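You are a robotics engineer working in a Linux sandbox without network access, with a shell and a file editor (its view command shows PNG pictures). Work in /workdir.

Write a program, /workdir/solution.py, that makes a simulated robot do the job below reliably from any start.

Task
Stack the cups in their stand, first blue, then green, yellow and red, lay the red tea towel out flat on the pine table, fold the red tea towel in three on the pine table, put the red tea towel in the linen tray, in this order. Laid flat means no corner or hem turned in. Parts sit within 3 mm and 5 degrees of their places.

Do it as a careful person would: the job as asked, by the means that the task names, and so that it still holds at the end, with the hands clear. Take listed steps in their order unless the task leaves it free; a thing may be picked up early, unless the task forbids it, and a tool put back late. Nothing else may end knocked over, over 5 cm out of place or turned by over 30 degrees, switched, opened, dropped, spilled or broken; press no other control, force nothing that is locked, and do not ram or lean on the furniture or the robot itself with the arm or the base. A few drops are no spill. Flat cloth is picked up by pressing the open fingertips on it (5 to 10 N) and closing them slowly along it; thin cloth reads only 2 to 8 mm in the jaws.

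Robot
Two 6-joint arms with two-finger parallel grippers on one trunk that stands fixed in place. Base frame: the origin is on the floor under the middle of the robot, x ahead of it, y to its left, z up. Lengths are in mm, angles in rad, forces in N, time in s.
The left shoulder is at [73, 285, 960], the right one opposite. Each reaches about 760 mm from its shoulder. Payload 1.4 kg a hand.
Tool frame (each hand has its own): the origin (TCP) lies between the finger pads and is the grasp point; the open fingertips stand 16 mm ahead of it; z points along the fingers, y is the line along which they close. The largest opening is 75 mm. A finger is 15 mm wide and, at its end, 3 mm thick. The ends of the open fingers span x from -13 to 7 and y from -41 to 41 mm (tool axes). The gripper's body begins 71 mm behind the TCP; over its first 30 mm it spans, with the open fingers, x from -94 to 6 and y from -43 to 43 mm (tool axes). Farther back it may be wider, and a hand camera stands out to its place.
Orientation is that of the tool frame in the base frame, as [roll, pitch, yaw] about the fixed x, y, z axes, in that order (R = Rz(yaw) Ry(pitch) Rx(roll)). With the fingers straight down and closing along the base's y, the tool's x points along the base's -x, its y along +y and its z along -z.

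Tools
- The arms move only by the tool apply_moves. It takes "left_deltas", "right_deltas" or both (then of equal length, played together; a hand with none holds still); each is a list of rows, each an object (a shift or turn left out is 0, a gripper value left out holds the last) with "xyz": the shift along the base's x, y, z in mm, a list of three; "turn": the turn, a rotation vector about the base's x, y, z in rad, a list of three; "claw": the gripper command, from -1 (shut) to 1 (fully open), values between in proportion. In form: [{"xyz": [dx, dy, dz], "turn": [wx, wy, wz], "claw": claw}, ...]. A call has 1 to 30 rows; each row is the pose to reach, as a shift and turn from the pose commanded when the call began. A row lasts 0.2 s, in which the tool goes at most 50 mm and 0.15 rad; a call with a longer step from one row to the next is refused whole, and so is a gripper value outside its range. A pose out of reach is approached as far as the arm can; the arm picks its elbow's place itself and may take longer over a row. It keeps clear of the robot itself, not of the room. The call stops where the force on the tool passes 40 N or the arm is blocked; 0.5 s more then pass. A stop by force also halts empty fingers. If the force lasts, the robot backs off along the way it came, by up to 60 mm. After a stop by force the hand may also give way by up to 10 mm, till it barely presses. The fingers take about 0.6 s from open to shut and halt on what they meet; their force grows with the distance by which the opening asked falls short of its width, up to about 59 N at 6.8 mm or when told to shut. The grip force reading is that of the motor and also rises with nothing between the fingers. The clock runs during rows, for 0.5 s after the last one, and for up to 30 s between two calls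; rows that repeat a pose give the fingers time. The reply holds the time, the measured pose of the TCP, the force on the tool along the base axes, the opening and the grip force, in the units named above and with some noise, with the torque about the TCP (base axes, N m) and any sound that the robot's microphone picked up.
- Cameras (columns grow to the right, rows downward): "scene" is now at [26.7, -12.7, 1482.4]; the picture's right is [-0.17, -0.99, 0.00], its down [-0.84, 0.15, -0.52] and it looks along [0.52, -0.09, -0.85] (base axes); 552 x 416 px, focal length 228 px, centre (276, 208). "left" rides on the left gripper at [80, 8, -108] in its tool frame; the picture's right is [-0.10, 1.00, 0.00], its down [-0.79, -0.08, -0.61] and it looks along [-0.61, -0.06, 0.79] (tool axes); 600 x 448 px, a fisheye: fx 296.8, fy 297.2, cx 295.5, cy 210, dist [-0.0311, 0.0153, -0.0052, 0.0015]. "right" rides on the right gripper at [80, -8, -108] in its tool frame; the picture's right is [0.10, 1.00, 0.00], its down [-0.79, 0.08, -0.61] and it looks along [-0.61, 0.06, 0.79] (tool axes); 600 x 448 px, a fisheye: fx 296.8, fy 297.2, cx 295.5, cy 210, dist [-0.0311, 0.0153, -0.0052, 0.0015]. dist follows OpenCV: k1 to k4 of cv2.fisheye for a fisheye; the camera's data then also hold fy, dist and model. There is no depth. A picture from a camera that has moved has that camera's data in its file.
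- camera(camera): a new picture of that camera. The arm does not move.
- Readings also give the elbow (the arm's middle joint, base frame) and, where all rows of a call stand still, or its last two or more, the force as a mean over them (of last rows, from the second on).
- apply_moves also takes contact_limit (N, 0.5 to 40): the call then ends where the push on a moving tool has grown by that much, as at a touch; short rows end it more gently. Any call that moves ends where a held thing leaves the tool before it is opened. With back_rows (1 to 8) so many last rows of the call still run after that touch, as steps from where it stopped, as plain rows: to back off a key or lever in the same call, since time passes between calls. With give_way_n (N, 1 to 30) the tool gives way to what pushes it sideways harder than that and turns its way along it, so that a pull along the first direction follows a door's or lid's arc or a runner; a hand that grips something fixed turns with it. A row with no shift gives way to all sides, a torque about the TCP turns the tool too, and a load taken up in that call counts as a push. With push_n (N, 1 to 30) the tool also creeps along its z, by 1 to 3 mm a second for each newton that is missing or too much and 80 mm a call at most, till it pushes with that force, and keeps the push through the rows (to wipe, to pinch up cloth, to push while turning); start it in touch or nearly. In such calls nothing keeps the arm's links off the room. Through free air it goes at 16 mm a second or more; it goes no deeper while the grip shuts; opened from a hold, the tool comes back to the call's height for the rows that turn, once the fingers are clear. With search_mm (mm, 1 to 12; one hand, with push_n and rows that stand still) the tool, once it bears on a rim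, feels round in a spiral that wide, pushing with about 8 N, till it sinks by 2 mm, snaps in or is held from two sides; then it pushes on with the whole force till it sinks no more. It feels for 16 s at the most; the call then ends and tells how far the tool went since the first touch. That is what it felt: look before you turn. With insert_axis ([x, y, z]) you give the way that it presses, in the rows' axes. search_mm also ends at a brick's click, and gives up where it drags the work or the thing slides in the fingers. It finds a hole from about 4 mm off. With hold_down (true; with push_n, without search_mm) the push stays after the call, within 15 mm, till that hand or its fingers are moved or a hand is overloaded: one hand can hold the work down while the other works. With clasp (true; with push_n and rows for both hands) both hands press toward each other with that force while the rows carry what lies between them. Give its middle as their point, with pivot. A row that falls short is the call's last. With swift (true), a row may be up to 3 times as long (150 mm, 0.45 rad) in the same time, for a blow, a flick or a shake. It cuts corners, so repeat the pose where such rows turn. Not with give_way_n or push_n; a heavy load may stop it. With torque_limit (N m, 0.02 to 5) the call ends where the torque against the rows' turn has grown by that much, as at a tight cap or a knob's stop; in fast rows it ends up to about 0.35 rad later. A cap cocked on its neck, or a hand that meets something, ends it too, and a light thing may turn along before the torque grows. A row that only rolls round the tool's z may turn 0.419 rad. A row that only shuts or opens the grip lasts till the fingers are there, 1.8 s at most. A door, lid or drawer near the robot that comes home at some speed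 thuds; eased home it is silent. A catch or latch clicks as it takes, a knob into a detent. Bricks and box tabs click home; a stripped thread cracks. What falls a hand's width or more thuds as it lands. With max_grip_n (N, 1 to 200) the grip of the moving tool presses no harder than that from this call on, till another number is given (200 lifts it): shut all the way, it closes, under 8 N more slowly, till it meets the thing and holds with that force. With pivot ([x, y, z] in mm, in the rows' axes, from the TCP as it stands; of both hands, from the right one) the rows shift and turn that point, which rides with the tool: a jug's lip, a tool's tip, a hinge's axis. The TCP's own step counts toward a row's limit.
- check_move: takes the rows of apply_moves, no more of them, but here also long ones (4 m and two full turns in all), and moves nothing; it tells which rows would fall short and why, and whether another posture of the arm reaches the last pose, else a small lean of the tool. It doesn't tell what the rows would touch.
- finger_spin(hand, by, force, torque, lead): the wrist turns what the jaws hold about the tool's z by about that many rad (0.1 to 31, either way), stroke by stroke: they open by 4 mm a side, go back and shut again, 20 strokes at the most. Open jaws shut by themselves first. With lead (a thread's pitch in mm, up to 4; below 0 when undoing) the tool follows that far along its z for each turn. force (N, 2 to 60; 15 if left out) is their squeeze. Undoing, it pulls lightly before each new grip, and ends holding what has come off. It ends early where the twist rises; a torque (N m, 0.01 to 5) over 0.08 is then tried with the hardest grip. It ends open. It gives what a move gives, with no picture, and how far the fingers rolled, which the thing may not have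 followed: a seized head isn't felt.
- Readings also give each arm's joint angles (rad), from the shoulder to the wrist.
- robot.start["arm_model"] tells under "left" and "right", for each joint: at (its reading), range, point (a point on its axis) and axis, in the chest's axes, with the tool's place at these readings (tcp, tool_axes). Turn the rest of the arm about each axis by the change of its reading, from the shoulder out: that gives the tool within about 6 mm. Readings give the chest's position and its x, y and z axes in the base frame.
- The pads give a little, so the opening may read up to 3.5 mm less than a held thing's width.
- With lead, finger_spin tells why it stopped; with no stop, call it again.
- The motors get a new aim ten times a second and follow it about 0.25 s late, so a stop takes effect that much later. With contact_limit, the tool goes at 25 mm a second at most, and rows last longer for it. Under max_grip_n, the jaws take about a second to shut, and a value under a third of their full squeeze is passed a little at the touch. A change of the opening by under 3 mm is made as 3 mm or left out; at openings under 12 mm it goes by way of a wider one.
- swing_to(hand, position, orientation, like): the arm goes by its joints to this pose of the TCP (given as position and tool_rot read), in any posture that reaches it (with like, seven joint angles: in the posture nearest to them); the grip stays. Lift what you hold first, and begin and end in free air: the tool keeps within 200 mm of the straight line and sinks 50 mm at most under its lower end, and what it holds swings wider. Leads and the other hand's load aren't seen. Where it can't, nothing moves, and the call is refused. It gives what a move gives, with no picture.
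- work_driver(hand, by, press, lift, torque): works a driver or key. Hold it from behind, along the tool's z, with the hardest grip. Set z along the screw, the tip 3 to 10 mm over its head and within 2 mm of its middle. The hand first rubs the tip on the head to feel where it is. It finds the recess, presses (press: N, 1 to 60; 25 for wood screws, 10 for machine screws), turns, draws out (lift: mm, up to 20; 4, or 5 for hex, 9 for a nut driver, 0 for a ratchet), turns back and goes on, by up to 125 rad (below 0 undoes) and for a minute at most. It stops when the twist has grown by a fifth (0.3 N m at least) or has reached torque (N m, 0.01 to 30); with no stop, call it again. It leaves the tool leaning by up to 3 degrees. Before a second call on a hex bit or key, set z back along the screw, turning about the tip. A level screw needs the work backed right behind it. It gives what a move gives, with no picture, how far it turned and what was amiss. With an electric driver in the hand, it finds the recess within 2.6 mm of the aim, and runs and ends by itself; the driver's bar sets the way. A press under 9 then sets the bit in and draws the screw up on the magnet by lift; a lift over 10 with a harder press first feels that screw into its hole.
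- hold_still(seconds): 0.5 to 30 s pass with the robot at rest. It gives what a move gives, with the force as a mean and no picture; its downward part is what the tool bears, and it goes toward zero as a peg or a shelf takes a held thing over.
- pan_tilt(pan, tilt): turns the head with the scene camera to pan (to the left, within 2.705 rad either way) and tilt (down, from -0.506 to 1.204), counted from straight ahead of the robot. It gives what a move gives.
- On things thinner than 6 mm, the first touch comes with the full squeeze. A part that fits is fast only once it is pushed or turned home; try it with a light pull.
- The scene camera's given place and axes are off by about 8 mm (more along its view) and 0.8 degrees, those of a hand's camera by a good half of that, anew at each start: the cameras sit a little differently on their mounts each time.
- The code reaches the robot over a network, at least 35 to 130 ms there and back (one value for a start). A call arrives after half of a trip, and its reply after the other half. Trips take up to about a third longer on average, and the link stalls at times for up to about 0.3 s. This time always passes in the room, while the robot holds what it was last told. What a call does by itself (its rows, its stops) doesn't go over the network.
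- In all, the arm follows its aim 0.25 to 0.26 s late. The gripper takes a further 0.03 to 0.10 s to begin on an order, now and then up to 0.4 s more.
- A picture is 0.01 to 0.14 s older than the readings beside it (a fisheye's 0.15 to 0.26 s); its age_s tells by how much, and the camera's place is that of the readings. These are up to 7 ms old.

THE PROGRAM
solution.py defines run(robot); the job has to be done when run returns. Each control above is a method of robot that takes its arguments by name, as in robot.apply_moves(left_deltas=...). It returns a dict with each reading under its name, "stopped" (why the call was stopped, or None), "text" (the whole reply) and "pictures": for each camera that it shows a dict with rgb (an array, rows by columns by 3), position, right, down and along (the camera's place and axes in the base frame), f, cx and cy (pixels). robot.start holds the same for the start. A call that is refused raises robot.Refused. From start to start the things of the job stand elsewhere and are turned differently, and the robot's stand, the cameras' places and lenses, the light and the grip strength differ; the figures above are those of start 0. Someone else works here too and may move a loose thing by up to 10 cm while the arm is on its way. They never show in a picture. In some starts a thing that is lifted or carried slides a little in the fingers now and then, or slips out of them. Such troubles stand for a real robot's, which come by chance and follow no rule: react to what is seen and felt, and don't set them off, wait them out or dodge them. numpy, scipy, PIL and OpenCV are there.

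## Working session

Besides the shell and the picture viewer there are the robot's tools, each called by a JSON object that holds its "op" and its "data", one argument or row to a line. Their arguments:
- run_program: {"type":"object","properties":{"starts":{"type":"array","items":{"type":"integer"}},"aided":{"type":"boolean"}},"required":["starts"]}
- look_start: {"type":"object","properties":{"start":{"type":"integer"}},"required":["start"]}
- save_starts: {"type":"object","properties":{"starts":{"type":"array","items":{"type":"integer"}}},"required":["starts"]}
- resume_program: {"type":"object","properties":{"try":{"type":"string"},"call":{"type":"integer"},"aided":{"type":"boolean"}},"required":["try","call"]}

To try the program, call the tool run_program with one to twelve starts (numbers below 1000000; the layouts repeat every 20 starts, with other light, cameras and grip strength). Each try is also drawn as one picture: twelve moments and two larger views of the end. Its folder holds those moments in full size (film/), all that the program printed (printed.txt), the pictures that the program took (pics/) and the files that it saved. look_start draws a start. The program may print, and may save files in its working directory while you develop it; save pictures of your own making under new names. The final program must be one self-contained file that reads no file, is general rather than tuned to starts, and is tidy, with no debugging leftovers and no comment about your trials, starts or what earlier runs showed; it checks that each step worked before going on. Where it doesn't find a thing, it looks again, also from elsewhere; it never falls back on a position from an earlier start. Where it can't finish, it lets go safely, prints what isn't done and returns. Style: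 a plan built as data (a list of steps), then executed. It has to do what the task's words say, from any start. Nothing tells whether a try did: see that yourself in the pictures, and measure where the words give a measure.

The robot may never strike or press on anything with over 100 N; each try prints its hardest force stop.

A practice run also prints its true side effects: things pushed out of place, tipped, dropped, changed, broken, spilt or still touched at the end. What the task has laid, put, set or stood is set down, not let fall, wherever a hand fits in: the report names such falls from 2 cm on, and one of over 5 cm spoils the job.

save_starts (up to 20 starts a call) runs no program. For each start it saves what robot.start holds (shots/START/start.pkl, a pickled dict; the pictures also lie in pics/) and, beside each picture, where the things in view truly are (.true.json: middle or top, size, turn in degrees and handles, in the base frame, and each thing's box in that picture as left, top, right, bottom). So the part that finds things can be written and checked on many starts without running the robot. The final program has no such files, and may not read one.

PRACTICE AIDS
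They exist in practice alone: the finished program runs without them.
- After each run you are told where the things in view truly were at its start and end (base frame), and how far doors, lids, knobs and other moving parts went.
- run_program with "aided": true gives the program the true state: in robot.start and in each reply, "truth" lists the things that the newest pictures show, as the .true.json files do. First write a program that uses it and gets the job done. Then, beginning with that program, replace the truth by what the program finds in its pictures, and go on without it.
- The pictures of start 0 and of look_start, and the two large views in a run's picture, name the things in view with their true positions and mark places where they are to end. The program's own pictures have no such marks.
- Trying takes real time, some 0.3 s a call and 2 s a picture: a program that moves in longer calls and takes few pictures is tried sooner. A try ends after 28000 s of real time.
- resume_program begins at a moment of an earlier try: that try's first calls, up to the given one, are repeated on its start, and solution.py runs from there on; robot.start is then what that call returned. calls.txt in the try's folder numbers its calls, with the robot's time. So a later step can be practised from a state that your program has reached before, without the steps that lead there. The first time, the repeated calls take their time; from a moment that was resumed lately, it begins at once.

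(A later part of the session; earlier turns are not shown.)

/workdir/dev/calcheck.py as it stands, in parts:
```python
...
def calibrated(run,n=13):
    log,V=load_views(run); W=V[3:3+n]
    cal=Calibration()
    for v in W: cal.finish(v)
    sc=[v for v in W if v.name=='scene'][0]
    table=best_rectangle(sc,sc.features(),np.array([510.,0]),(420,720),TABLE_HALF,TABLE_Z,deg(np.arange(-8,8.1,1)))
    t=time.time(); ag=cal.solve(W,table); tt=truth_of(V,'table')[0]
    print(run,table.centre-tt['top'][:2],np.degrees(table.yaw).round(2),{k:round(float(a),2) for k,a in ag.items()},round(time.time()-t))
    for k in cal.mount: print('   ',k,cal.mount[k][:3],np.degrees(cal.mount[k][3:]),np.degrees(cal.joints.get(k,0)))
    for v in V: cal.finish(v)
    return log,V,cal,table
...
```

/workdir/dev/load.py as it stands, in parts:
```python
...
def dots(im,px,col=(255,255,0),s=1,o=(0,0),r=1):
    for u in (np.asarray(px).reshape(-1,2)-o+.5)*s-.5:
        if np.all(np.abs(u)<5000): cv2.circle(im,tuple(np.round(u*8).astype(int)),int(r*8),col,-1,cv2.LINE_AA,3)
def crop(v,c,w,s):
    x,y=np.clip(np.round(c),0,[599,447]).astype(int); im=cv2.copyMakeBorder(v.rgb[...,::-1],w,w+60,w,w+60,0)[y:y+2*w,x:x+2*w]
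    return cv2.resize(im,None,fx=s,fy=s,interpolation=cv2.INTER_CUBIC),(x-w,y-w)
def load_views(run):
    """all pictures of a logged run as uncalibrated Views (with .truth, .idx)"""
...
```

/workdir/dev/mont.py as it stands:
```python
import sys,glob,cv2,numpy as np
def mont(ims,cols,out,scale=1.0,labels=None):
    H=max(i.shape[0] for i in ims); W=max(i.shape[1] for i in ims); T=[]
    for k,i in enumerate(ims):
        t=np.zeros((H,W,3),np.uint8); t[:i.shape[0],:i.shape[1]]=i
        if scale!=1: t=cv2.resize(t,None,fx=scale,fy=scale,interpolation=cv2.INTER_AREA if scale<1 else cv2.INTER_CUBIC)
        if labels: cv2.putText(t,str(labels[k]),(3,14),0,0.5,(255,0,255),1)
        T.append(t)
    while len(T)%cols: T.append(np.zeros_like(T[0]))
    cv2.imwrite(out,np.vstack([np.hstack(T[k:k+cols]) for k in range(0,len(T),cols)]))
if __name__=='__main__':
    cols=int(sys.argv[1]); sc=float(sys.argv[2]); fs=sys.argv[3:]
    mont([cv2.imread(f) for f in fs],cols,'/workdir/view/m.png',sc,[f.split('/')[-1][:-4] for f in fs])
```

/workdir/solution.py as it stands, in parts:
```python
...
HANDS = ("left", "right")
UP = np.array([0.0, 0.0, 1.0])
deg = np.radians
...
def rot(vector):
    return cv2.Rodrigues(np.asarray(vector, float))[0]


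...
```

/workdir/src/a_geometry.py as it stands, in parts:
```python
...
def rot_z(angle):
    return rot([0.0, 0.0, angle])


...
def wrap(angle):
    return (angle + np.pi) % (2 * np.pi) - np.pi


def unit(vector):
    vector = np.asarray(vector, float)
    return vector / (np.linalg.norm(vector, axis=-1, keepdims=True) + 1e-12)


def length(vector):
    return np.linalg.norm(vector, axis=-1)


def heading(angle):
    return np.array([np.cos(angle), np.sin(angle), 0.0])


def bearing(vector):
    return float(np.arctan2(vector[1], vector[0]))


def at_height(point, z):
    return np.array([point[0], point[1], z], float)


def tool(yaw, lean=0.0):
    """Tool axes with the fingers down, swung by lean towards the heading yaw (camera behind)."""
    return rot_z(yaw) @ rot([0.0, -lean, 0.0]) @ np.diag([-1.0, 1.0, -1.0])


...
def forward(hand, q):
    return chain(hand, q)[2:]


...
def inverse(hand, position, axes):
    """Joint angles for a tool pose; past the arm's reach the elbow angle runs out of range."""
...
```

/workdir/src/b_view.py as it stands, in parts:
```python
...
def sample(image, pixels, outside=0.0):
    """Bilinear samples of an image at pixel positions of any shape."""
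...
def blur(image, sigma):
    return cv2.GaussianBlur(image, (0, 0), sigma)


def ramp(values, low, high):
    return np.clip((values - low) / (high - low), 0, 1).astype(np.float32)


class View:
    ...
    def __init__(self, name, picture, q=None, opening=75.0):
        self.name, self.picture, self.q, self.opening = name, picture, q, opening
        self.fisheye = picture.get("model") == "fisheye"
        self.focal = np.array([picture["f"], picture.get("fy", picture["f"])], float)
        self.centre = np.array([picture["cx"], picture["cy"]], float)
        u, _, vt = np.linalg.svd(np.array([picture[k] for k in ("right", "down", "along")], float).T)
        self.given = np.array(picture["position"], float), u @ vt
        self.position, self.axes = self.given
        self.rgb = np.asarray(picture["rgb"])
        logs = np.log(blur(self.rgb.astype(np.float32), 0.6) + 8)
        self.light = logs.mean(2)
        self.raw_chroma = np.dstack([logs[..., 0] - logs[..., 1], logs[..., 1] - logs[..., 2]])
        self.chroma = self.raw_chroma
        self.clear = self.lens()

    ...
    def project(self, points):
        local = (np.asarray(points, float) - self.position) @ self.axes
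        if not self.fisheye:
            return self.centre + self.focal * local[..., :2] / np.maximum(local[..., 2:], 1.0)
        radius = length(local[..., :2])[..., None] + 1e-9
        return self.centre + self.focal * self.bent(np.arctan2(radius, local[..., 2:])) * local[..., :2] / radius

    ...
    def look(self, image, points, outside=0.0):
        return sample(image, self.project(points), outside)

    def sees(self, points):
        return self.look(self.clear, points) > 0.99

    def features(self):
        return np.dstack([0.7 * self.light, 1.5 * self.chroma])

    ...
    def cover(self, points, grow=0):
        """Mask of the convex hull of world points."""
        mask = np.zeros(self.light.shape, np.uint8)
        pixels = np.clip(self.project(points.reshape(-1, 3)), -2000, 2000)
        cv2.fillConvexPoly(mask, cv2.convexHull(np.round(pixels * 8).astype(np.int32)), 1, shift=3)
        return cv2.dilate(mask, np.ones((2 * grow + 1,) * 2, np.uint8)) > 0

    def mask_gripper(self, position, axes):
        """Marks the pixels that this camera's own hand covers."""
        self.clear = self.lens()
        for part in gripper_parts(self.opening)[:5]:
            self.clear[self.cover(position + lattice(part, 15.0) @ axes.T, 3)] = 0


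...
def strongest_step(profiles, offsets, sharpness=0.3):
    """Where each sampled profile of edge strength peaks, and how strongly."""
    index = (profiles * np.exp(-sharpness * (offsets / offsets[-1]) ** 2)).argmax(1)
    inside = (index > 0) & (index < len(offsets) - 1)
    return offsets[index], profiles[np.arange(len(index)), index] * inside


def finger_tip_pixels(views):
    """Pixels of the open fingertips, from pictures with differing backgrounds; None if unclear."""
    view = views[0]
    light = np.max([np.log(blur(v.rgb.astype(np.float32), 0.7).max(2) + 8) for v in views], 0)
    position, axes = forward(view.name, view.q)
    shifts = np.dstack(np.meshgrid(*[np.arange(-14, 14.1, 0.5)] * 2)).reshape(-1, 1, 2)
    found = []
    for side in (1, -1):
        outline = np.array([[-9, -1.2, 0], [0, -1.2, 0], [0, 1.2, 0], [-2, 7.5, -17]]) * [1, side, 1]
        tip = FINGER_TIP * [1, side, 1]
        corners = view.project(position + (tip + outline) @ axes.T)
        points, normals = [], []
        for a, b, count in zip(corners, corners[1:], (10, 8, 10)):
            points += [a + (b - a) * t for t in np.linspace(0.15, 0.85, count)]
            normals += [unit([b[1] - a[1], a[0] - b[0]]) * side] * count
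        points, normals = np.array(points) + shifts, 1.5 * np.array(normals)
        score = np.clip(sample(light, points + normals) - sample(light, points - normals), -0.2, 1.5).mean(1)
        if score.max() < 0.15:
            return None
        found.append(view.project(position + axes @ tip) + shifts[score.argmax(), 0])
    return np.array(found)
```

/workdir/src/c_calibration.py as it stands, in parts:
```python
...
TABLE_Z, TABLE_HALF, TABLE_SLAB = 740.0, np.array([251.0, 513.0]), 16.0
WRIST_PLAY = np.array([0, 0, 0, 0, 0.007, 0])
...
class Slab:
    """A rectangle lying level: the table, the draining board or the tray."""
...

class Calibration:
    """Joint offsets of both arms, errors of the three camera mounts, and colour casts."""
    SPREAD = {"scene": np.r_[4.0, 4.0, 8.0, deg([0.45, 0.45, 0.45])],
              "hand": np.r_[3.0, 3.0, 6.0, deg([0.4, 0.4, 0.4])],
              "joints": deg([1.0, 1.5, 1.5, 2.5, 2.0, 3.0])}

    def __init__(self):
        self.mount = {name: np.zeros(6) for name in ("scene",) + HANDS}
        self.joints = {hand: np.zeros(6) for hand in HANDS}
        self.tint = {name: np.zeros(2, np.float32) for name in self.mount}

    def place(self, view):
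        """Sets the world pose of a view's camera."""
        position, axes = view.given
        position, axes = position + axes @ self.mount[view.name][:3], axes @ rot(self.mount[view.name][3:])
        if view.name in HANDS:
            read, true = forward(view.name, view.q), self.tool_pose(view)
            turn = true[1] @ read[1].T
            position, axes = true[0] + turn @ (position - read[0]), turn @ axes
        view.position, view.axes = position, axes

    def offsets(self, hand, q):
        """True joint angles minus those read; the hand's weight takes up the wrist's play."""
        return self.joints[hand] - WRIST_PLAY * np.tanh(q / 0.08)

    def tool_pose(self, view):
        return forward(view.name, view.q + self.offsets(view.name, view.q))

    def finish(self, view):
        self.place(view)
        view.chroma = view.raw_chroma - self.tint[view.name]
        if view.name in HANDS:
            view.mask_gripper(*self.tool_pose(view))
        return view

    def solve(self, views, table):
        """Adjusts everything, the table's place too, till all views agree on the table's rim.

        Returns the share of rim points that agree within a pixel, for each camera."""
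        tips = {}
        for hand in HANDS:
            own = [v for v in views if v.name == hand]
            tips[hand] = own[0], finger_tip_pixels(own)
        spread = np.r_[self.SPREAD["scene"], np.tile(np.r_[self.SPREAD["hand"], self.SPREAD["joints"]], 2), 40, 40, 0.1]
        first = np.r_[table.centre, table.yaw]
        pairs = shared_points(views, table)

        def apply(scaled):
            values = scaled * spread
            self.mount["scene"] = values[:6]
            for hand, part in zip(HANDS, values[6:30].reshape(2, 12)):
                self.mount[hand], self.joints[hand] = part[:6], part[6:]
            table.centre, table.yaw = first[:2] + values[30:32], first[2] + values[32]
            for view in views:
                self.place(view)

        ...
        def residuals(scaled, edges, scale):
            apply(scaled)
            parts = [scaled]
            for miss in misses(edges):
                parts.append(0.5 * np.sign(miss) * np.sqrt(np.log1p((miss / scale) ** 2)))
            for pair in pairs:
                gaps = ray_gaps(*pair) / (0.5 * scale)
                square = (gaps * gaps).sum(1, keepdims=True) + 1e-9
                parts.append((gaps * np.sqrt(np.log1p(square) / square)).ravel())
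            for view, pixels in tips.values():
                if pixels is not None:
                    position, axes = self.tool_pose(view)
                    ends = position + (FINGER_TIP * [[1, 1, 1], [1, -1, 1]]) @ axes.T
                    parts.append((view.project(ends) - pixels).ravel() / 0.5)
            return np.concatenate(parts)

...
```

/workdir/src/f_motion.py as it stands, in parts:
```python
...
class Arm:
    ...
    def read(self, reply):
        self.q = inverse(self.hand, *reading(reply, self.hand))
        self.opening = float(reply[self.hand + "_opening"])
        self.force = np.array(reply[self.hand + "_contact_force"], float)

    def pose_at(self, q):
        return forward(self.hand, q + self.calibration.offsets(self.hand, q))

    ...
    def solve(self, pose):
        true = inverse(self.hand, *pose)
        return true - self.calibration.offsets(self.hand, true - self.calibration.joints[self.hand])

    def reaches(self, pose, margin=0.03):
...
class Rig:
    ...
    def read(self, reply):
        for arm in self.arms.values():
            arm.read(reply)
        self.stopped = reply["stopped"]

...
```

```bash
cd /workdir; python3 - <<'EOF'
s=open('src/c_calibration.py').read()
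old=s[s.index('class Calibration:'):s.index('    def finish(self, view):')]
new='''class Calibration:
    """Joint offsets and displacement of both arms, errors of the camera mounts, and colour casts."""
    SCENE_SPREAD = np.r_[4.0, 4.0, 8.0, deg([0.45, 0.45, 0.45])]
    ARM_SPREAD = np.r_[3.0, 3.0, 6.0, deg([0.3, 0.3, 0.3]), deg([0.4, 0.6, 1.0, 3.0, 2.5, 3.0]), 3.0, 3.0, 5.0]
    POSTURE = np.array([0.0, 0.1, 1.75, 1.0, 0.0, 0.0])

    def __init__(self):
        self.mount = {name: np.zeros(6) for name in ("scene",) + HANDS}
        self.joints = {hand: np.zeros(6) for hand in HANDS}
        self.shift = {hand: np.zeros(3) for hand in HANDS}
        self.tint = {name: np.zeros(2, np.float32) for name in self.mount}

    def pose(self, hand, q):
        """World pose of the tool at joint readings; the hand's weight takes up the wrist's play."""
        position, axes = forward(hand, q + self.joints[hand] - WRIST_PLAY * np.tanh(q / 0.08))
        return position + self.shift[hand], axes

    def readings(self, hand, pose):
        q = inverse(hand, pose[0] - self.shift[hand], pose[1]) - self.joints[hand]
        return q + WRIST_PLAY * np.tanh(q / 0.08)

    def place(self, view):
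        """Sets the world pose of a view's camera."""
        position, axes = view.given
        position, axes = position + axes @ self.mount[view.name][:3], axes @ rot(self.mount[view.name][3:])
        if view.name in HANDS:
            view.tool = self.pose(view.name, view.q)
            turn = view.tool[1] @ view.read_tool[1].T
            position, axes = view.tool[0] + turn @ (position - view.read_tool[0]), turn @ axes
        view.position, view.axes = position, axes

'''
s=s.replace(old,new)
s=s.replace("view.mask_gripper(*self.tool_pose(view))","view.mask_gripper(*view.tool)")
s=s.replace('''np.r_[self.SPREAD["scene"], np.tile(np.r_[self.SPREAD["hand"], self.SPREAD["joints"]], 2), 40, 40, 0.1]''','''np.r_[self.SCENE_SPREAD, self.ARM_SPREAD, self.ARM_SPREAD, 40, 40, 0.1]''')
s=s.replace('''values[6:30].reshape(2, 12)):
                self.mount[hand], self.joints[hand] = part[:6], part[6:]
            table.centre, table.yaw = first[:2] + values[30:32], first[2] + values[32]''','''values[6:36].reshape(2, 15)):
                self.mount[hand], self.joints[hand] = part[:6], part[6:12]
                self.shift[hand] = (part[12:] + forward(hand, self.POSTURE)[0]
                                    - forward(hand, self.POSTURE + part[6:12])[0])
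            table.centre, table.yaw = first[:2] + values[36:38], first[2] + values[38]''')
s=s.replace('''                    position, axes = self.tool_pose(view)
''','''                    position, axes = view.tool
''')
open('src/c_calibration.py','w').write(s)
s=open('src/b_view.py').read()
s=s.replace('''        self.position, self.axes = self.given
''','''        self.position, self.axes = self.given
        self.tool = self.read_tool = None if q is None else forward(name, q)
''')
s=s.replace('''    position, axes = forward(view.name, view.q)
    shifts''','''    position, axes = view.tool
    shifts''')
open('src/b_view.py','w').write(s)
s=open('src/f_motion.py').read()
s=s.replace("return forward(self.hand, q + self.calibration.offsets(self.hand, q))","return self.calibration.pose(self.hand, q)")
s=s.replace('''        true = inverse(self.hand, *pose)
        return true - self.calibration.offsets(self.hand, true - self.calibration.joints[self.hand])
''','''        return self.calibration.readings(self.hand, pose)
''')
open('src/f_motion.py','w').write(s)
EOF
cat > src/d_things.py <<'EOF'


# ---------------------------------------------------------------- cups, stand, board and tray

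CUP_CHROMA = {"blue": (-0.29, -0.5), "green": (-0.63, 0.63), "yellow": (0.3, 1.6), "red": (1.1, 0.25)}
NEUTRAL_CHROMA = np.array([0.12, 0.25])
CUP_RADIUS, CUP_HEIGHT, CUP_PITCH, HANDLE_TUBE = 27.0, 46.0, 40.0, 2.7
HANDLE_LINE = np.array([[r, 0, z] for r, z in ((29, 38.5), (33, 38.5), (37, 38.2), (41, 36.5), (43.5, 33), (44.3, 29),
                                               (44.3, 25), (43.5, 21.5), (41, 18.3), (37, 16.8), (33, 16.5), (29, 16.5))])
STAND_RADIUS, STAND_FLOOR, STAND_HEIGHT, WIRE_RADIUS = 40.0, 3.0, 151.0, 1.7
WIRE_PROFILE = ((3.0, 30.5), (137.0, 30.5), (151.0, 35.0))
BOARD_HALF, BOARD_TOP = np.array([95.0, 90.0]), TABLE_Z + 8
TRAY_HALF, TRAY_FLOOR, TRAY_TOP = np.array([175.0, 100.0]), TABLE_Z + 6, TABLE_Z + 35


def rings(profile, count=48):
    """Points on a surface of revolution given as (radius, height) pairs."""
    angles = np.linspace(0, 2 * np.pi, count, endpoint=False)
    return np.vstack([np.c_[r * np.cos(angles), r * np.sin(angles), np.full(count, z)] for r, z in profile])


CUP_BODY = rings(((22, 0), (26.2, 6.5), (27, 9), (27, 44.5), (25.7, 46)))
STAND_DISC = rings(((39.5, 0), (40, 1.5), (39, 3)))


def wire_points(heights):
    """Points of the stand's four wires at the given heights, in the stand's axes."""
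    radii = np.interp(heights, *np.transpose(WIRE_PROFILE))
    return np.array([heading(np.pi / 4 + k * np.pi / 2) * radii[:, None] + UP * heights[:, None] for k in range(4)])


@dataclass
class Body:
    """A cup or the stand: the middle of its foot and its axes. A cup's x points to its handle,
    the stand's x to a gap between two wires. match is the share of its outline that was seen."""
    position: np.ndarray
    axes: np.ndarray = field(default_factory=lambda: np.eye(3))
    match: float = 0.0

    def world(self, points):
        return self.position + np.asarray(points, float) @ self.axes.T

    def local(self, points):
        return (points - self.position) @ self.axes

    @property
    def yaw(self):
        return bearing(self.axes[:, 0])

    @property
    def tilt(self):
        return float(np.arccos(np.clip(self.axes[2, 2], -1, 1)))


def colour_score(view, colour):
    """Per pixel, from 0 to 1: how much it looks like the glaze of that cup."""
    if colour not in view.scores:
        target = np.array(CUP_CHROMA[colour]) - NEUTRAL_CHROMA
        along, across = np.moveaxis((view.chroma - NEUTRAL_CHROMA) @ np.array([target, [target[1], -target[0]]]).T, 2, 0)
        view.scores[colour] = ramp((along - np.abs(across)) / (target @ target), 0.1, 0.7)
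    return view.scores[colour]


def warmth(view):
    """Per pixel, 0 on grey things and 1 on the pine top or anything more colourful."""
    if "warmth" not in view.scores:
        grid = Slab(np.array([500.0, 0.0]), 0.0, np.array([200.0, 450.0]), TABLE_Z).grid(12.0)
        strength = length(view.chroma - [0.03, 0.06]).astype(np.float32)
        seen = view.look(strength, grid[view.sees(grid)])
        wood = np.clip(np.median(seen), 0.2, 0.45) if len(seen) > 50 else 0.37
        view.scores["warmth"] = ramp(strength / wood, 0.3, 0.95)
    return view.scores["warmth"]


def plan_of(views, image_of, grid, heights):
    """Plan view of the table: at each cell the least score over the heights, averaged over the views."""
    total, weight = 0, 1e-3
    for view in views:
        layers = [np.dstack([grid[..., :2], np.full(grid.shape[:2], z)]) for z in heights]
        seen = np.all([view.sees(layer) for layer in layers], 0) * unit(view.position - grid)[..., 2] ** 2
        total = total + seen * np.min([view.look(image_of(view), layer) for layer in layers], 0)
        weight = weight + seen
    return total / weight, weight > 0.05


def find_spot(plan, grid, inner, gap, outer):
    """The cell where a disc of high scores stands out most from the ring round it, and by how much."""
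    step = length(grid[1, 0] - grid[0, 0])
    span = np.arange(-int(outer / step), int(outer / step) + 1) * step
    radius = np.hypot(*np.meshgrid(span, span))
    disc, ring = radius <= inner, (radius >= gap) & (radius <= outer)
    contrast = cv2.filter2D(plan.astype(np.float32), -1, (disc / disc.sum() - ring / ring.sum()).astype(np.float32))
    index = np.unravel_index(contrast.argmax(), contrast.shape)
    return grid[index], float(contrast[index])


def outline(view, points, count):
    """Evenly spaced world points on the outline of a convex body, their pixels and outward normals."""
    pixels = view.project(points)
    order = cv2.convexHull(pixels.astype(np.float32), returnPoints=False).ravel()
    order = np.r_[order, order[0]]
    sides = np.diff(pixels[order], axis=0)
    way = np.r_[0, np.cumsum(length(sides))]
    spots = (np.arange(count) + 0.5) * way[-1] / count
    found = np.array([np.interp(spots, way, points[order, k]) for k in range(3)]).T
    tangents = unit(sides[np.searchsorted(way, spots) - 1])
    return found, view.project(found), np.c_[tangents[:, 1], -tangents[:, 0]]


def probe(pixels, normals, reach):
    offsets = np.arange(-reach, reach + 0.1, 0.25)
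    return offsets, pixels[:, None] + offsets[:, None] * normals[:, None]


def outline_marks(view, image, clear, points, reach):
    """Where the image drops across a convex body's outline: world points, pixels found, normals."""
    found, pixels, normals = outline(view, points, 72)
    offsets, probes = probe(pixels, normals, reach)
    width = (1.2 + reach / 8) * normals[:, None]
    drop = sample(image, probes - width) - sample(image, probes + width)
    drop *= (sample(clear, probes - width) > 0.99) * (sample(clear, probes + width) > 0.99)
    offset, strength = strongest_step(drop, offsets)
    keep = (strength > 0.25) & (sample(clear, pixels) > 0.99)
    return found[keep], (pixels + offset[:, None] * normals)[keep], normals[keep], (sample(clear, pixels) > 0.99).sum()


def fit_body(prior, spread, views, marks_of, reaches=(7.0, 4.0, 2.0, 1.5), pivot=None):
    """Moves a body till its model agrees with the marks found in the views.

    spread holds the prior's uncertainty along and about the body's own axes; reaches are in mm."""
    pivot = np.zeros(3) if pivot is None else pivot

    def moved(scaled):
        change = scaled * spread
        turn = rot(change[3:])
        return Body(prior.world(change[:3] + pivot - turn @ pivot), prior.axes @ turn)

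    def misses(scaled, marks):
        body = moved(scaled)
        return np.concatenate([((v.project(body.world(points)) - pixels) * normals).sum(1)
                               for v, (points, pixels, normals) in zip(views, marks)])

    def residuals(scaled, marks, scale):
        miss = misses(scaled, marks)
        return np.r_[scaled, 0.7 * np.sign(miss) * np.sqrt(np.log1p((miss / scale) ** 2))]

    scaled = np.zeros(6)
    for reach in reaches:
        body, marks, possible = moved(scaled), [], 0
        for view in views:
            size = view.focal[0] / length(body.position - view.position)
            points, pixels, normals, count = marks_of(view, body, max(2.0, reach * size))
            marks.append((body.local(points), pixels, normals))
            possible += count
        scaled = least_squares(residuals, scaled, args=(marks, max(0.7, reach / 3)), max_nfev=8).x
    body = moved(scaled)
    body.match = float((np.abs(misses(scaled, marks)) < 1.5).sum() / max(possible, 30))
    return body


def cup_marks(colour):
    def marks(view, cup, reach):
        return outline_marks(view, colour_score(view, colour), view.clear, cup.world(CUP_BODY), reach)
    return marks


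def turn_to_handle(cup, colour, views):
    """The cup turned so that its handle lies on the thin strip of glaze seen beside its body."""
    turns = deg(np.arange(0, 360, 2))
    handles = cup.world(np.array([HANDLE_LINE[2:-2] @ rot_z(turn).T for turn in turns]))
    score = np.zeros(len(turns))
    for view in views:
        size = view.focal[0] / length(cup.position - view.position)
        kernel = cv2.getStructuringElement(cv2.MORPH_ELLIPSE, (2 * int(6 * size) + 5,) * 2)
        strips = blur(cv2.morphologyEx(colour_score(view, colour), cv2.MORPH_TOPHAT, kernel), 0.6 + size)
        shown = view.look(view.clear * ~view.cover(cup.world(CUP_BODY), 1 + int(2 * size)), handles)
        score += size * (shown * (view.look(strips, handles) - 0.12)).mean(1)
    best = ndimage.gaussian_filter1d(score, 1.5, mode="wrap").argmax()
    return Body(cup.position, cup.axes @ rot_z(turns[best]), cup.match), float(score[best])


def find_cup(colour, views, table):
    """A cup anywhere on the table, or None."""
    grid = table.grid(4.0, -30.0)
    plan, _ = plan_of(views, lambda view: colour_score(view, colour), grid, TABLE_Z + np.array([16, 28, 40]))
    spot, contrast = find_spot(plan, grid, 21, 36, 50)
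    return fit_cup(Body(at_height(spot, TABLE_Z + 3)), colour, views, 8.0) if contrast > 0.3 else None


def fit_cup(cup, colour, views, doubt=4.0):
    """Refines the pose of a cup that stands on the table or the board."""
    views = [v for v in views if v.sees(cup.world(CUP_BODY)).mean() > 0.4]
    if not views:
        return Body(cup.position, cup.axes)
    upright = Body(at_height(cup.position, TABLE_Z + 3), rot_z(cup.yaw))
    spread = np.r_[doubt, doubt, 4.0, 0.08, 0.08, 1e-4]
    cup = fit_body(upright, spread, views, cup_marks(colour), (2 * doubt, doubt, 2.5, 1.5), 23 * UP)
    return turn_to_handle(cup, colour, views)[0]


def wire_strength(view, stand, heights, reach):
    """How much the picture looks like a wire at and beside points of the wires."""
    points = stand.world(wire_points(heights)).reshape(-1, 3)
    pixels, normals = view.normals(points, np.tile([stand.axes[:, 2], view.axes[:, 0]], (len(points), 1, 1)))
    offsets, probes = probe(pixels, normals, reach)
    half = (WIRE_RADIUS * view.focal[0] / length(points - view.position))[:, None, None] * normals[:, None]
    margin = half + 1.8 * normals[:, None]
    if "features" not in view.scores:
        view.scores["features"] = view.features().astype(np.float32)
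    left, right = (sample(view.scores["features"], probes + side * margin) for side in (1, -1))
    inside = [length(sample(view.scores["features"], probes + share * half) - (left + right) / 2) for share in (-0.6, 0, 0.6)]
    strength = (np.mean(inside, 0) - 0.5 * length(left - right)) * (sample(view.clear, probes) > 0.99)
    return points, pixels, normals, offsets, strength


def stand_marks(hidden):
    """Marks on the stand's disc and wires; hidden lists the point sets of things in the way."""
    def marks(view, stand, reach):
        clear = view.clear.copy()
        for points in hidden:
            clear[view.cover(points, 2)] = 0
        points, pixels, normals, count = outline_marks(view, 1 - warmth(view), clear, stand.world(STAND_DISC), reach)
        if reach > 4.5:
            return points, pixels, normals, count
        on_wire, at, across, offsets, strength = wire_strength(view, stand, np.arange(20.0, 151.0, 4.0), reach)
        offset, strength = strongest_step(ndimage.uniform_filter1d(strength, 3, 0)[::2], offsets)
        keep = np.arange(0, len(at), 2)[strength > 0.04]
        return (np.vstack([points, on_wire[keep]]), np.vstack([pixels, at[keep] + offset[strength > 0.04, None] * across[keep]]),
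                np.vstack([normals, across[keep]]), count + view.sees(on_wire[::2]).sum() // 2)
    return marks


def turn_to_wires(stand, views):
    turns, heights = deg(np.arange(0, 90, 2)), np.arange(12.0, 151.0, 6.0)
    score = [sum(np.clip(wire_strength(view, Body(stand.position, rot_z(turn)), heights, 1.0)[-1], -0.05, 0.15).max(1).sum()
                 for view in views) for turn in turns]
    return Body(stand.position, rot_z(turns[ndimage.gaussian_filter1d(score, 1.0, mode="wrap").argmax()]), stand.match)


def fit_stand(stand, views, hidden=(), doubt=4.0):
    """Refines the stand's place by its disc, then its turn and place by the wires too."""
    views = [v for v in views if v.sees(stand.world(STAND_DISC)).mean() > 0.3]
    if not views:
        return Body(stand.position, stand.axes)

    def disc_marks(view, body, reach):
        return stand_marks(hidden)(view, body, max(reach, 4.6))

    level = Body(at_height(stand.position, TABLE_Z), rot_z(stand.yaw))
    stand = fit_body(level, np.r_[doubt, doubt, 2.0, 0.005, 0.005, 1e-4], views, disc_marks, (2.5 * doubt, doubt, 2.0))
    return fit_body(turn_to_wires(stand, views), np.r_[2.0, 2.0, 2.0, 0.008, 0.008, 0.05], views, stand_marks(hidden), (2.0, 1.5, 1.5))


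def find_stand(views, table, hidden=()):
    """The stand, by its grey disc, anywhere on the table; None if it is not seen."""
    grid = table.grid(3.0, 8.0)
    plan, seen = plan_of(views, lambda view: 1 - warmth(view), grid, [TABLE_Z + STAND_FLOOR])
    spot, contrast = find_spot(plan * seen, grid, 38, 45, 60)
    return fit_stand(Body(at_height(spot, TABLE_Z)), views, hidden, 6.0) if contrast > 0.15 else None


def find_slab(view, image, table, half, top):
    """The board or the tray: the rectangle of its size that the image fills best."""
    grid = table.grid(4.0, -40.0)
    plan = view.look(image, np.dstack([grid[..., :2], np.full(grid.shape[:2], top)])) * (table.outside(grid) < -6)
    span = np.arange(-55, 56) * 4.0
    cells = np.dstack(np.meshgrid(span, span, 0.0, indexing="ij"))
    best = (-np.inf, None)
    for yaw in deg(np.arange(-90, 90, 2)):
        outside = Slab(np.zeros(2), yaw, half, top).outside(cells)
        inner, ring = (outside < 0) & (outside > -25), (outside > 0) & (outside < 20)
        contrast = cv2.filter2D(plan.astype(np.float32), -1, (inner / inner.sum() - ring / ring.sum()).astype(np.float32))
        index = np.unravel_index(contrast.argmax(), contrast.shape)
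        if contrast[index] > best[0]:
            best = (contrast[index], Slab(grid[index][:2], table.yaw + yaw, half, top))
    return best[1] if best[0] > 0.25 else None


def find_board(view, table):
    return find_slab(view, 1 - warmth(view), table, BOARD_HALF, BOARD_TOP)


def find_tray(view, table):
    """The tray is darker than the pine round it, and brown."""
    grid = table.grid(8.0, 10.0)
    dark = ramp(np.percentile(view.look(view.light, grid), 60) - view.light, 0.2, 0.55)
    brown = 1 - ramp(length(view.chroma - [0.48, 0.49]), 0.25, 0.4)
    return find_slab(view, dark * brown, table, TRAY_HALF, (TRAY_FLOOR + TRAY_TOP) / 2)
EOF
sed -i 's/        self.chroma = self.raw_chroma$/        self.chroma, self.scores = self.raw_chroma, {}/' src/b_view.py
sed -i 's/        view.chroma = view.raw_chroma - self.tint\[view.name\]/        view.chroma, view.scores = view.raw_chroma - self.tint[view.name], {}/' src/c_calibration.py
sed -i "s/np.degrees(cal.joints.get(k,0)))/np.degrees(cal.joints.get(k,0)),cal.shift.get(k))/" dev/calcheck.py
python3 dev/calcheck.py 009_start2 009_start3 009_start5 | grep -v far
cat > dev/thingcheck.py <<'EOF'
exec(open('/workdir/dev/load.py').read())
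COL=list(CUP_CHROMA)
def true_cups(T):
    out=[]
    for t in [t for t in T if 'stacking' in t['name']]:
        a=deg(t['yaw']); out.append((np.array(t['centre'])-10*heading(a),a,t['tilt']))
    return out
def draw_body(im,v,pts,col,s=1,o=(0,0)): dots(im,outline(v,pts,30)[1],col,s,o,r=.8)
if __name__=='__main__':
  ims=[]
  for run in sys.argv[1:]:
    log,V=load_views(run); W=V[3:16]; cal=Calibration(); c,t=pickle.load(open('runs/%s/cal2.pkl'%run,'rb')); cal.__dict__.update(c); table=Slab(**t)
    for v in V: cal.finish(v)
    T=W[-1].truth; t0=time.time(); R=[v for v in W if v.name!='left']
    for col,(p,a,tilt) in zip(COL,true_cups(T)):
        cup=find_cup(col,R,table)
        print(run,col,cup.world([0,0,23])-p,'yaw %.0f tilt %.0f/%d match %.2f'%(np.degrees(wrap(cup.yaw-a)),np.degrees(cup.tilt),tilt,cup.match))
        v=min([v for v in R if v.sees(cup.world(CUP_BODY)).mean()>.9],key=lambda v:length(v.position-cup.position)); im,o=crop(v,v.project(cup.world([0,0,23])),60,3)
        draw_body(im,v,cup.world(CUP_BODY),(255,255,255),3,o); dots(im,v.project(cup.world(HANDLE_LINE)),(255,0,255),3,o); ims.append(im)
    st=find_stand(R,table); ts=[t for t in T if 'stand' in t['name']][0]
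    print(run,'stand',st.position-[*ts['centre'][:2],740],'yaw %.1f tilt %.1f match %.2f'%(np.degrees(wrap(4*(st.yaw-deg(ts['yaw']))))/4,np.degrees(st.tilt),st.match))
    v=min([v for v in R if v.sees(st.world(STAND_DISC)).mean()>.9],key=lambda v:length(v.position-st.position)); im,o=crop(v,v.project(st.world([0,0,70])),90,2)
    draw_body(im,v,st.world(STAND_DISC),(255,0,0),2,o); dots(im,v.project(st.world(wire_points(np.arange(151,0,-20.)))),(255,0,255),2,o); ims.append(im)
    b=find_board(W[-1],table); tb=[t for t in T if 'board' in t['name']][0]; tr=find_tray(W[-1],table); tt=[t for t in T if 'tray' in t['name']][0]
    print('   board',b.centre-tb['centre'][:2],round(np.degrees(b.yaw)),tb['yaw'],'tray',tr.centre-tt['top'][:2],round(np.degrees(tr.yaw)),'t',time.time()-t0)
  mont(ims,5,'view/m.png')
EOF
python3 dev/thingcheck.py 009_start2 009_start3 009_start5
```

```text
009_start2 [-4.34 -0.15] -0.27 {'scene': 0.99, 'left': 0.91, 'right': 0.91} 9
    scene [-0.12 -3.88 -2.53] [-0.84 -0.36  0.08] 0.0 None
    left [ 0.92 -4.38 -2.89] [-0.27 -0.02 -0.02] [ 0.29  0.57 -0.32 -1.35 -0.98  1.84] [-6.99  1.13 10.  ]
    right [-2.21 -5.62 -5.56] [-0.51  0.08 -0.15] [-0.18  0.14 -1.58  3.03 -0.25 -3.85] [ 4.02  3.25 -2.22]
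009_start3 [-3.84  0.35] -0.38 {'scene': 0.95, 'left': 0.88, 'right': 0.71} 7
    scene [-0.39 -2.66  3.06] [-0.12 -0.12 -0.23] 0.0 None
    left [ 2.11 -1.73  5.21] [-0.17 -0.23 -0.18] [-0.07  0.27  0.81 -1.96  0.57  0.27] [-4.32  1.34 11.39]
    right [-1.33 -3.   -3.98] [-0.02  0.09 -0.3 ] [ 0.11  0.44  0.12  1.75 -3.42 -2.52] [6.04 8.24 7.49]
009_start5 [-3.87  0.16] 0.16 {'scene': 0.99, 'left': 0.86, 'right': 0.92} 8
    scene [  3.64  -4.77 -10.89] [ 0.68 -0.02  0.54] 0.0 None
    left [-0.44 -3.71  4.4 ] [-1.16 -0.23  0.44] [-0.2   0.87 -0.89  6.25  1.88  2.51] [20.02 -3.7   2.33]
    right [-1.82 -0.52  3.9 ] [-0.54 -0.08 -0.14] [ 0.02  0.46  1.09 -2.15 -0.73  1.13] [-3.46  0.49 15.61]
009_start2 blue [-5.52 -1.63  2.74] yaw 1 tilt 5/0 match 0.75
009_start2 green [10.71 -7.2  -8.87] yaw 84 tilt 19/0 match 0.60
009_start2 yellow [-0.11 -6.07 -4.63] yaw -3 tilt 10/0 match 0.54
009_start2 red [-3.47 -0.16  0.84] yaw -2 tilt 7/0 match 0.77
009_start2 stand [-3.49 -1.05  5.37] yaw -0.2 tilt 0.4 match 1.12
   board [-4.14 -1.56] 86 -94.0 tray [12.38  5.93] 0 t 2.0755960941314697
009_start3 blue [ 7.38 -9.52 -4.89] yaw 4 tilt 4/0 match 0.74Traceback (most recent call last):
  File "/workdir/dev/thingcheck.py", line 17, in <module>
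    print(run,col,cup.world([0,0,23])-p,'yaw %.0f tilt %.0f/%d match %.2f'%(np.degrees(wrap(cup.yaw-a)),np.degrees(cup.tilt),tilt,cup.match))
                  ^^^^^^^^^
AttributeError: 'NoneType' object has no attribute 'world'
```

View /workdir/view/m.png

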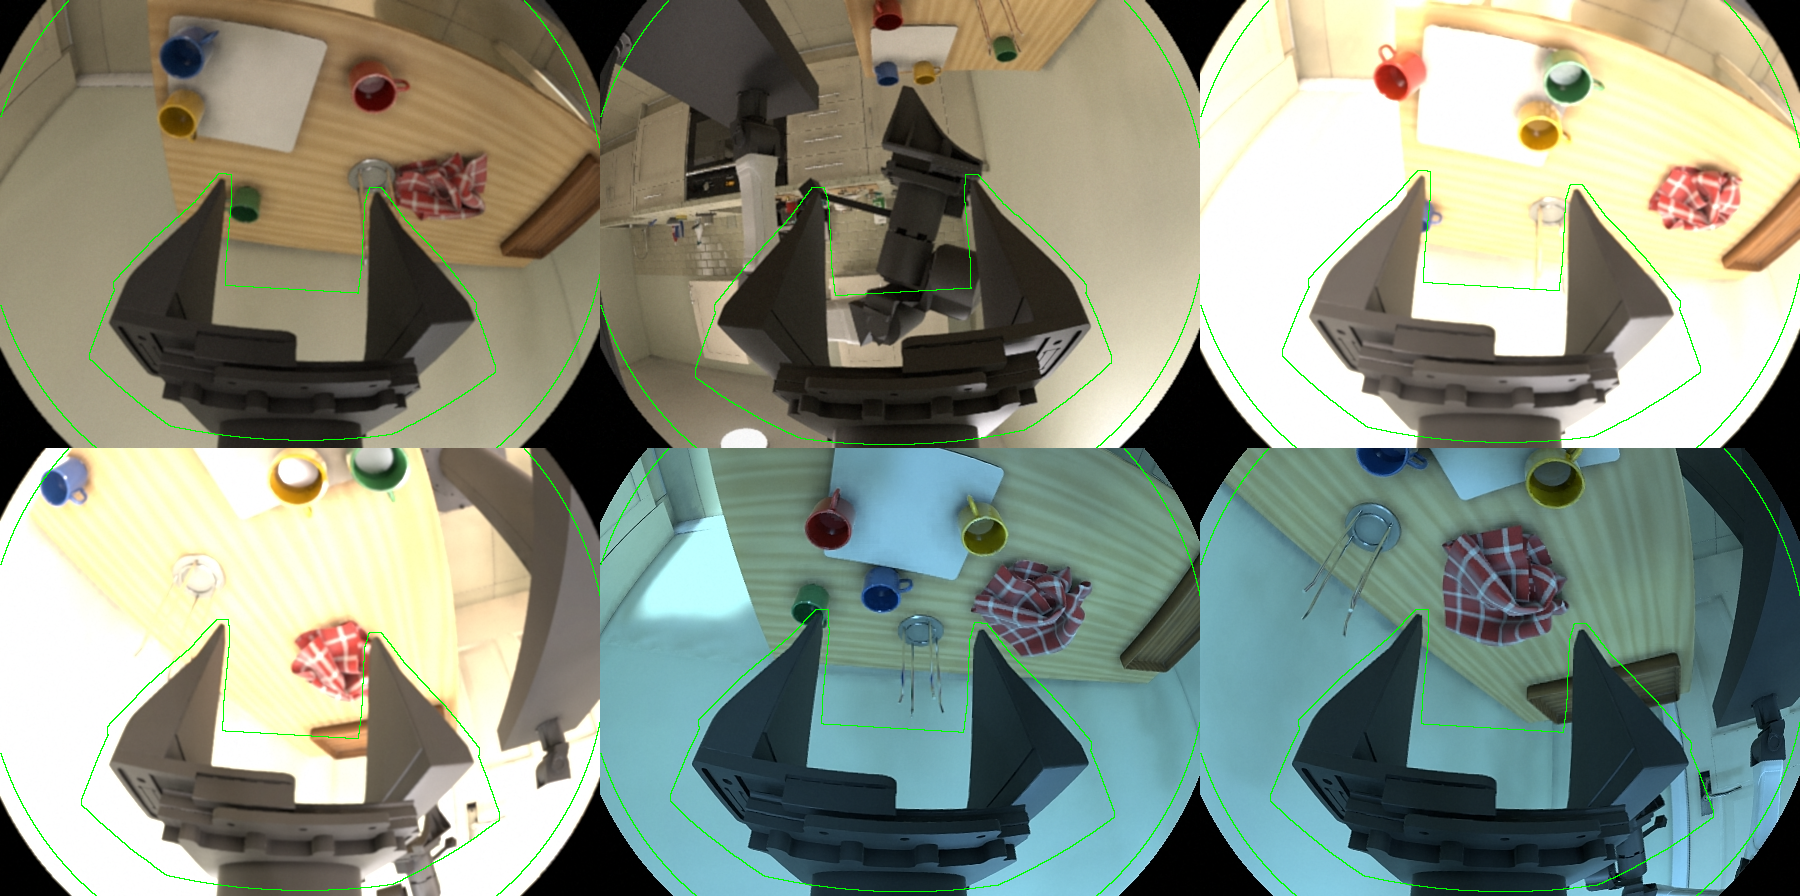

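```bash
cd /workdir; cat > /tmp/t7.py <<'EOF'
exec(open('/workdir/dev/thingcheck.py').read().split("if __name__")[0])
ims=[]
for run,cols in (('009_start2',('green','yellow','red')),('009_start3',('green',)),('009_start5',('blue',))):
    log,V=load_views(run); W=V[3:16]; cal=Calibration(); c,t=pickle.load(open('runs/%s/cal2.pkl'%run,'rb')); cal.__dict__.update(c); table=Slab(**t)
    for v in V: cal.finish(v)
    T=W[-1].truth; R=[v for v in W if v.name!='left']
    for col,(p,a,tilt) in zip(COL,true_cups(T)):
        if col not in cols: continue
        cup=Body(p-[4,0,23],rot_z(a)); vs=[v for v in R if v.sees(cup.world(CUP_BODY)).mean()>.4]
        for v in (vs+vs)[:4]:
            im,o=crop(v,v.project(p),45,2.5); draw_body(im,v,cup.world(CUP_BODY),(255,255,255),2.5,o); dots(im,v.project(cup.world(HANDLE_LINE)),(255,0,255),2.5,o,.7); ims.append(im)
            r=v.rgb; v.rgb=np.dstack([(255*colour_score(v,col)).astype(np.uint8)]*3); im,o=crop(v,v.project(p),45,2.5); v.rgb=r
            dots(im,cup_marks(col)(v,cup,4)[1],(0,0,255),2.5,o,.7); ims.append(im)
mont(ims,8,'view/m.png')
EOF
python3 /tmp/t7.py
```

```text
(no output)
```

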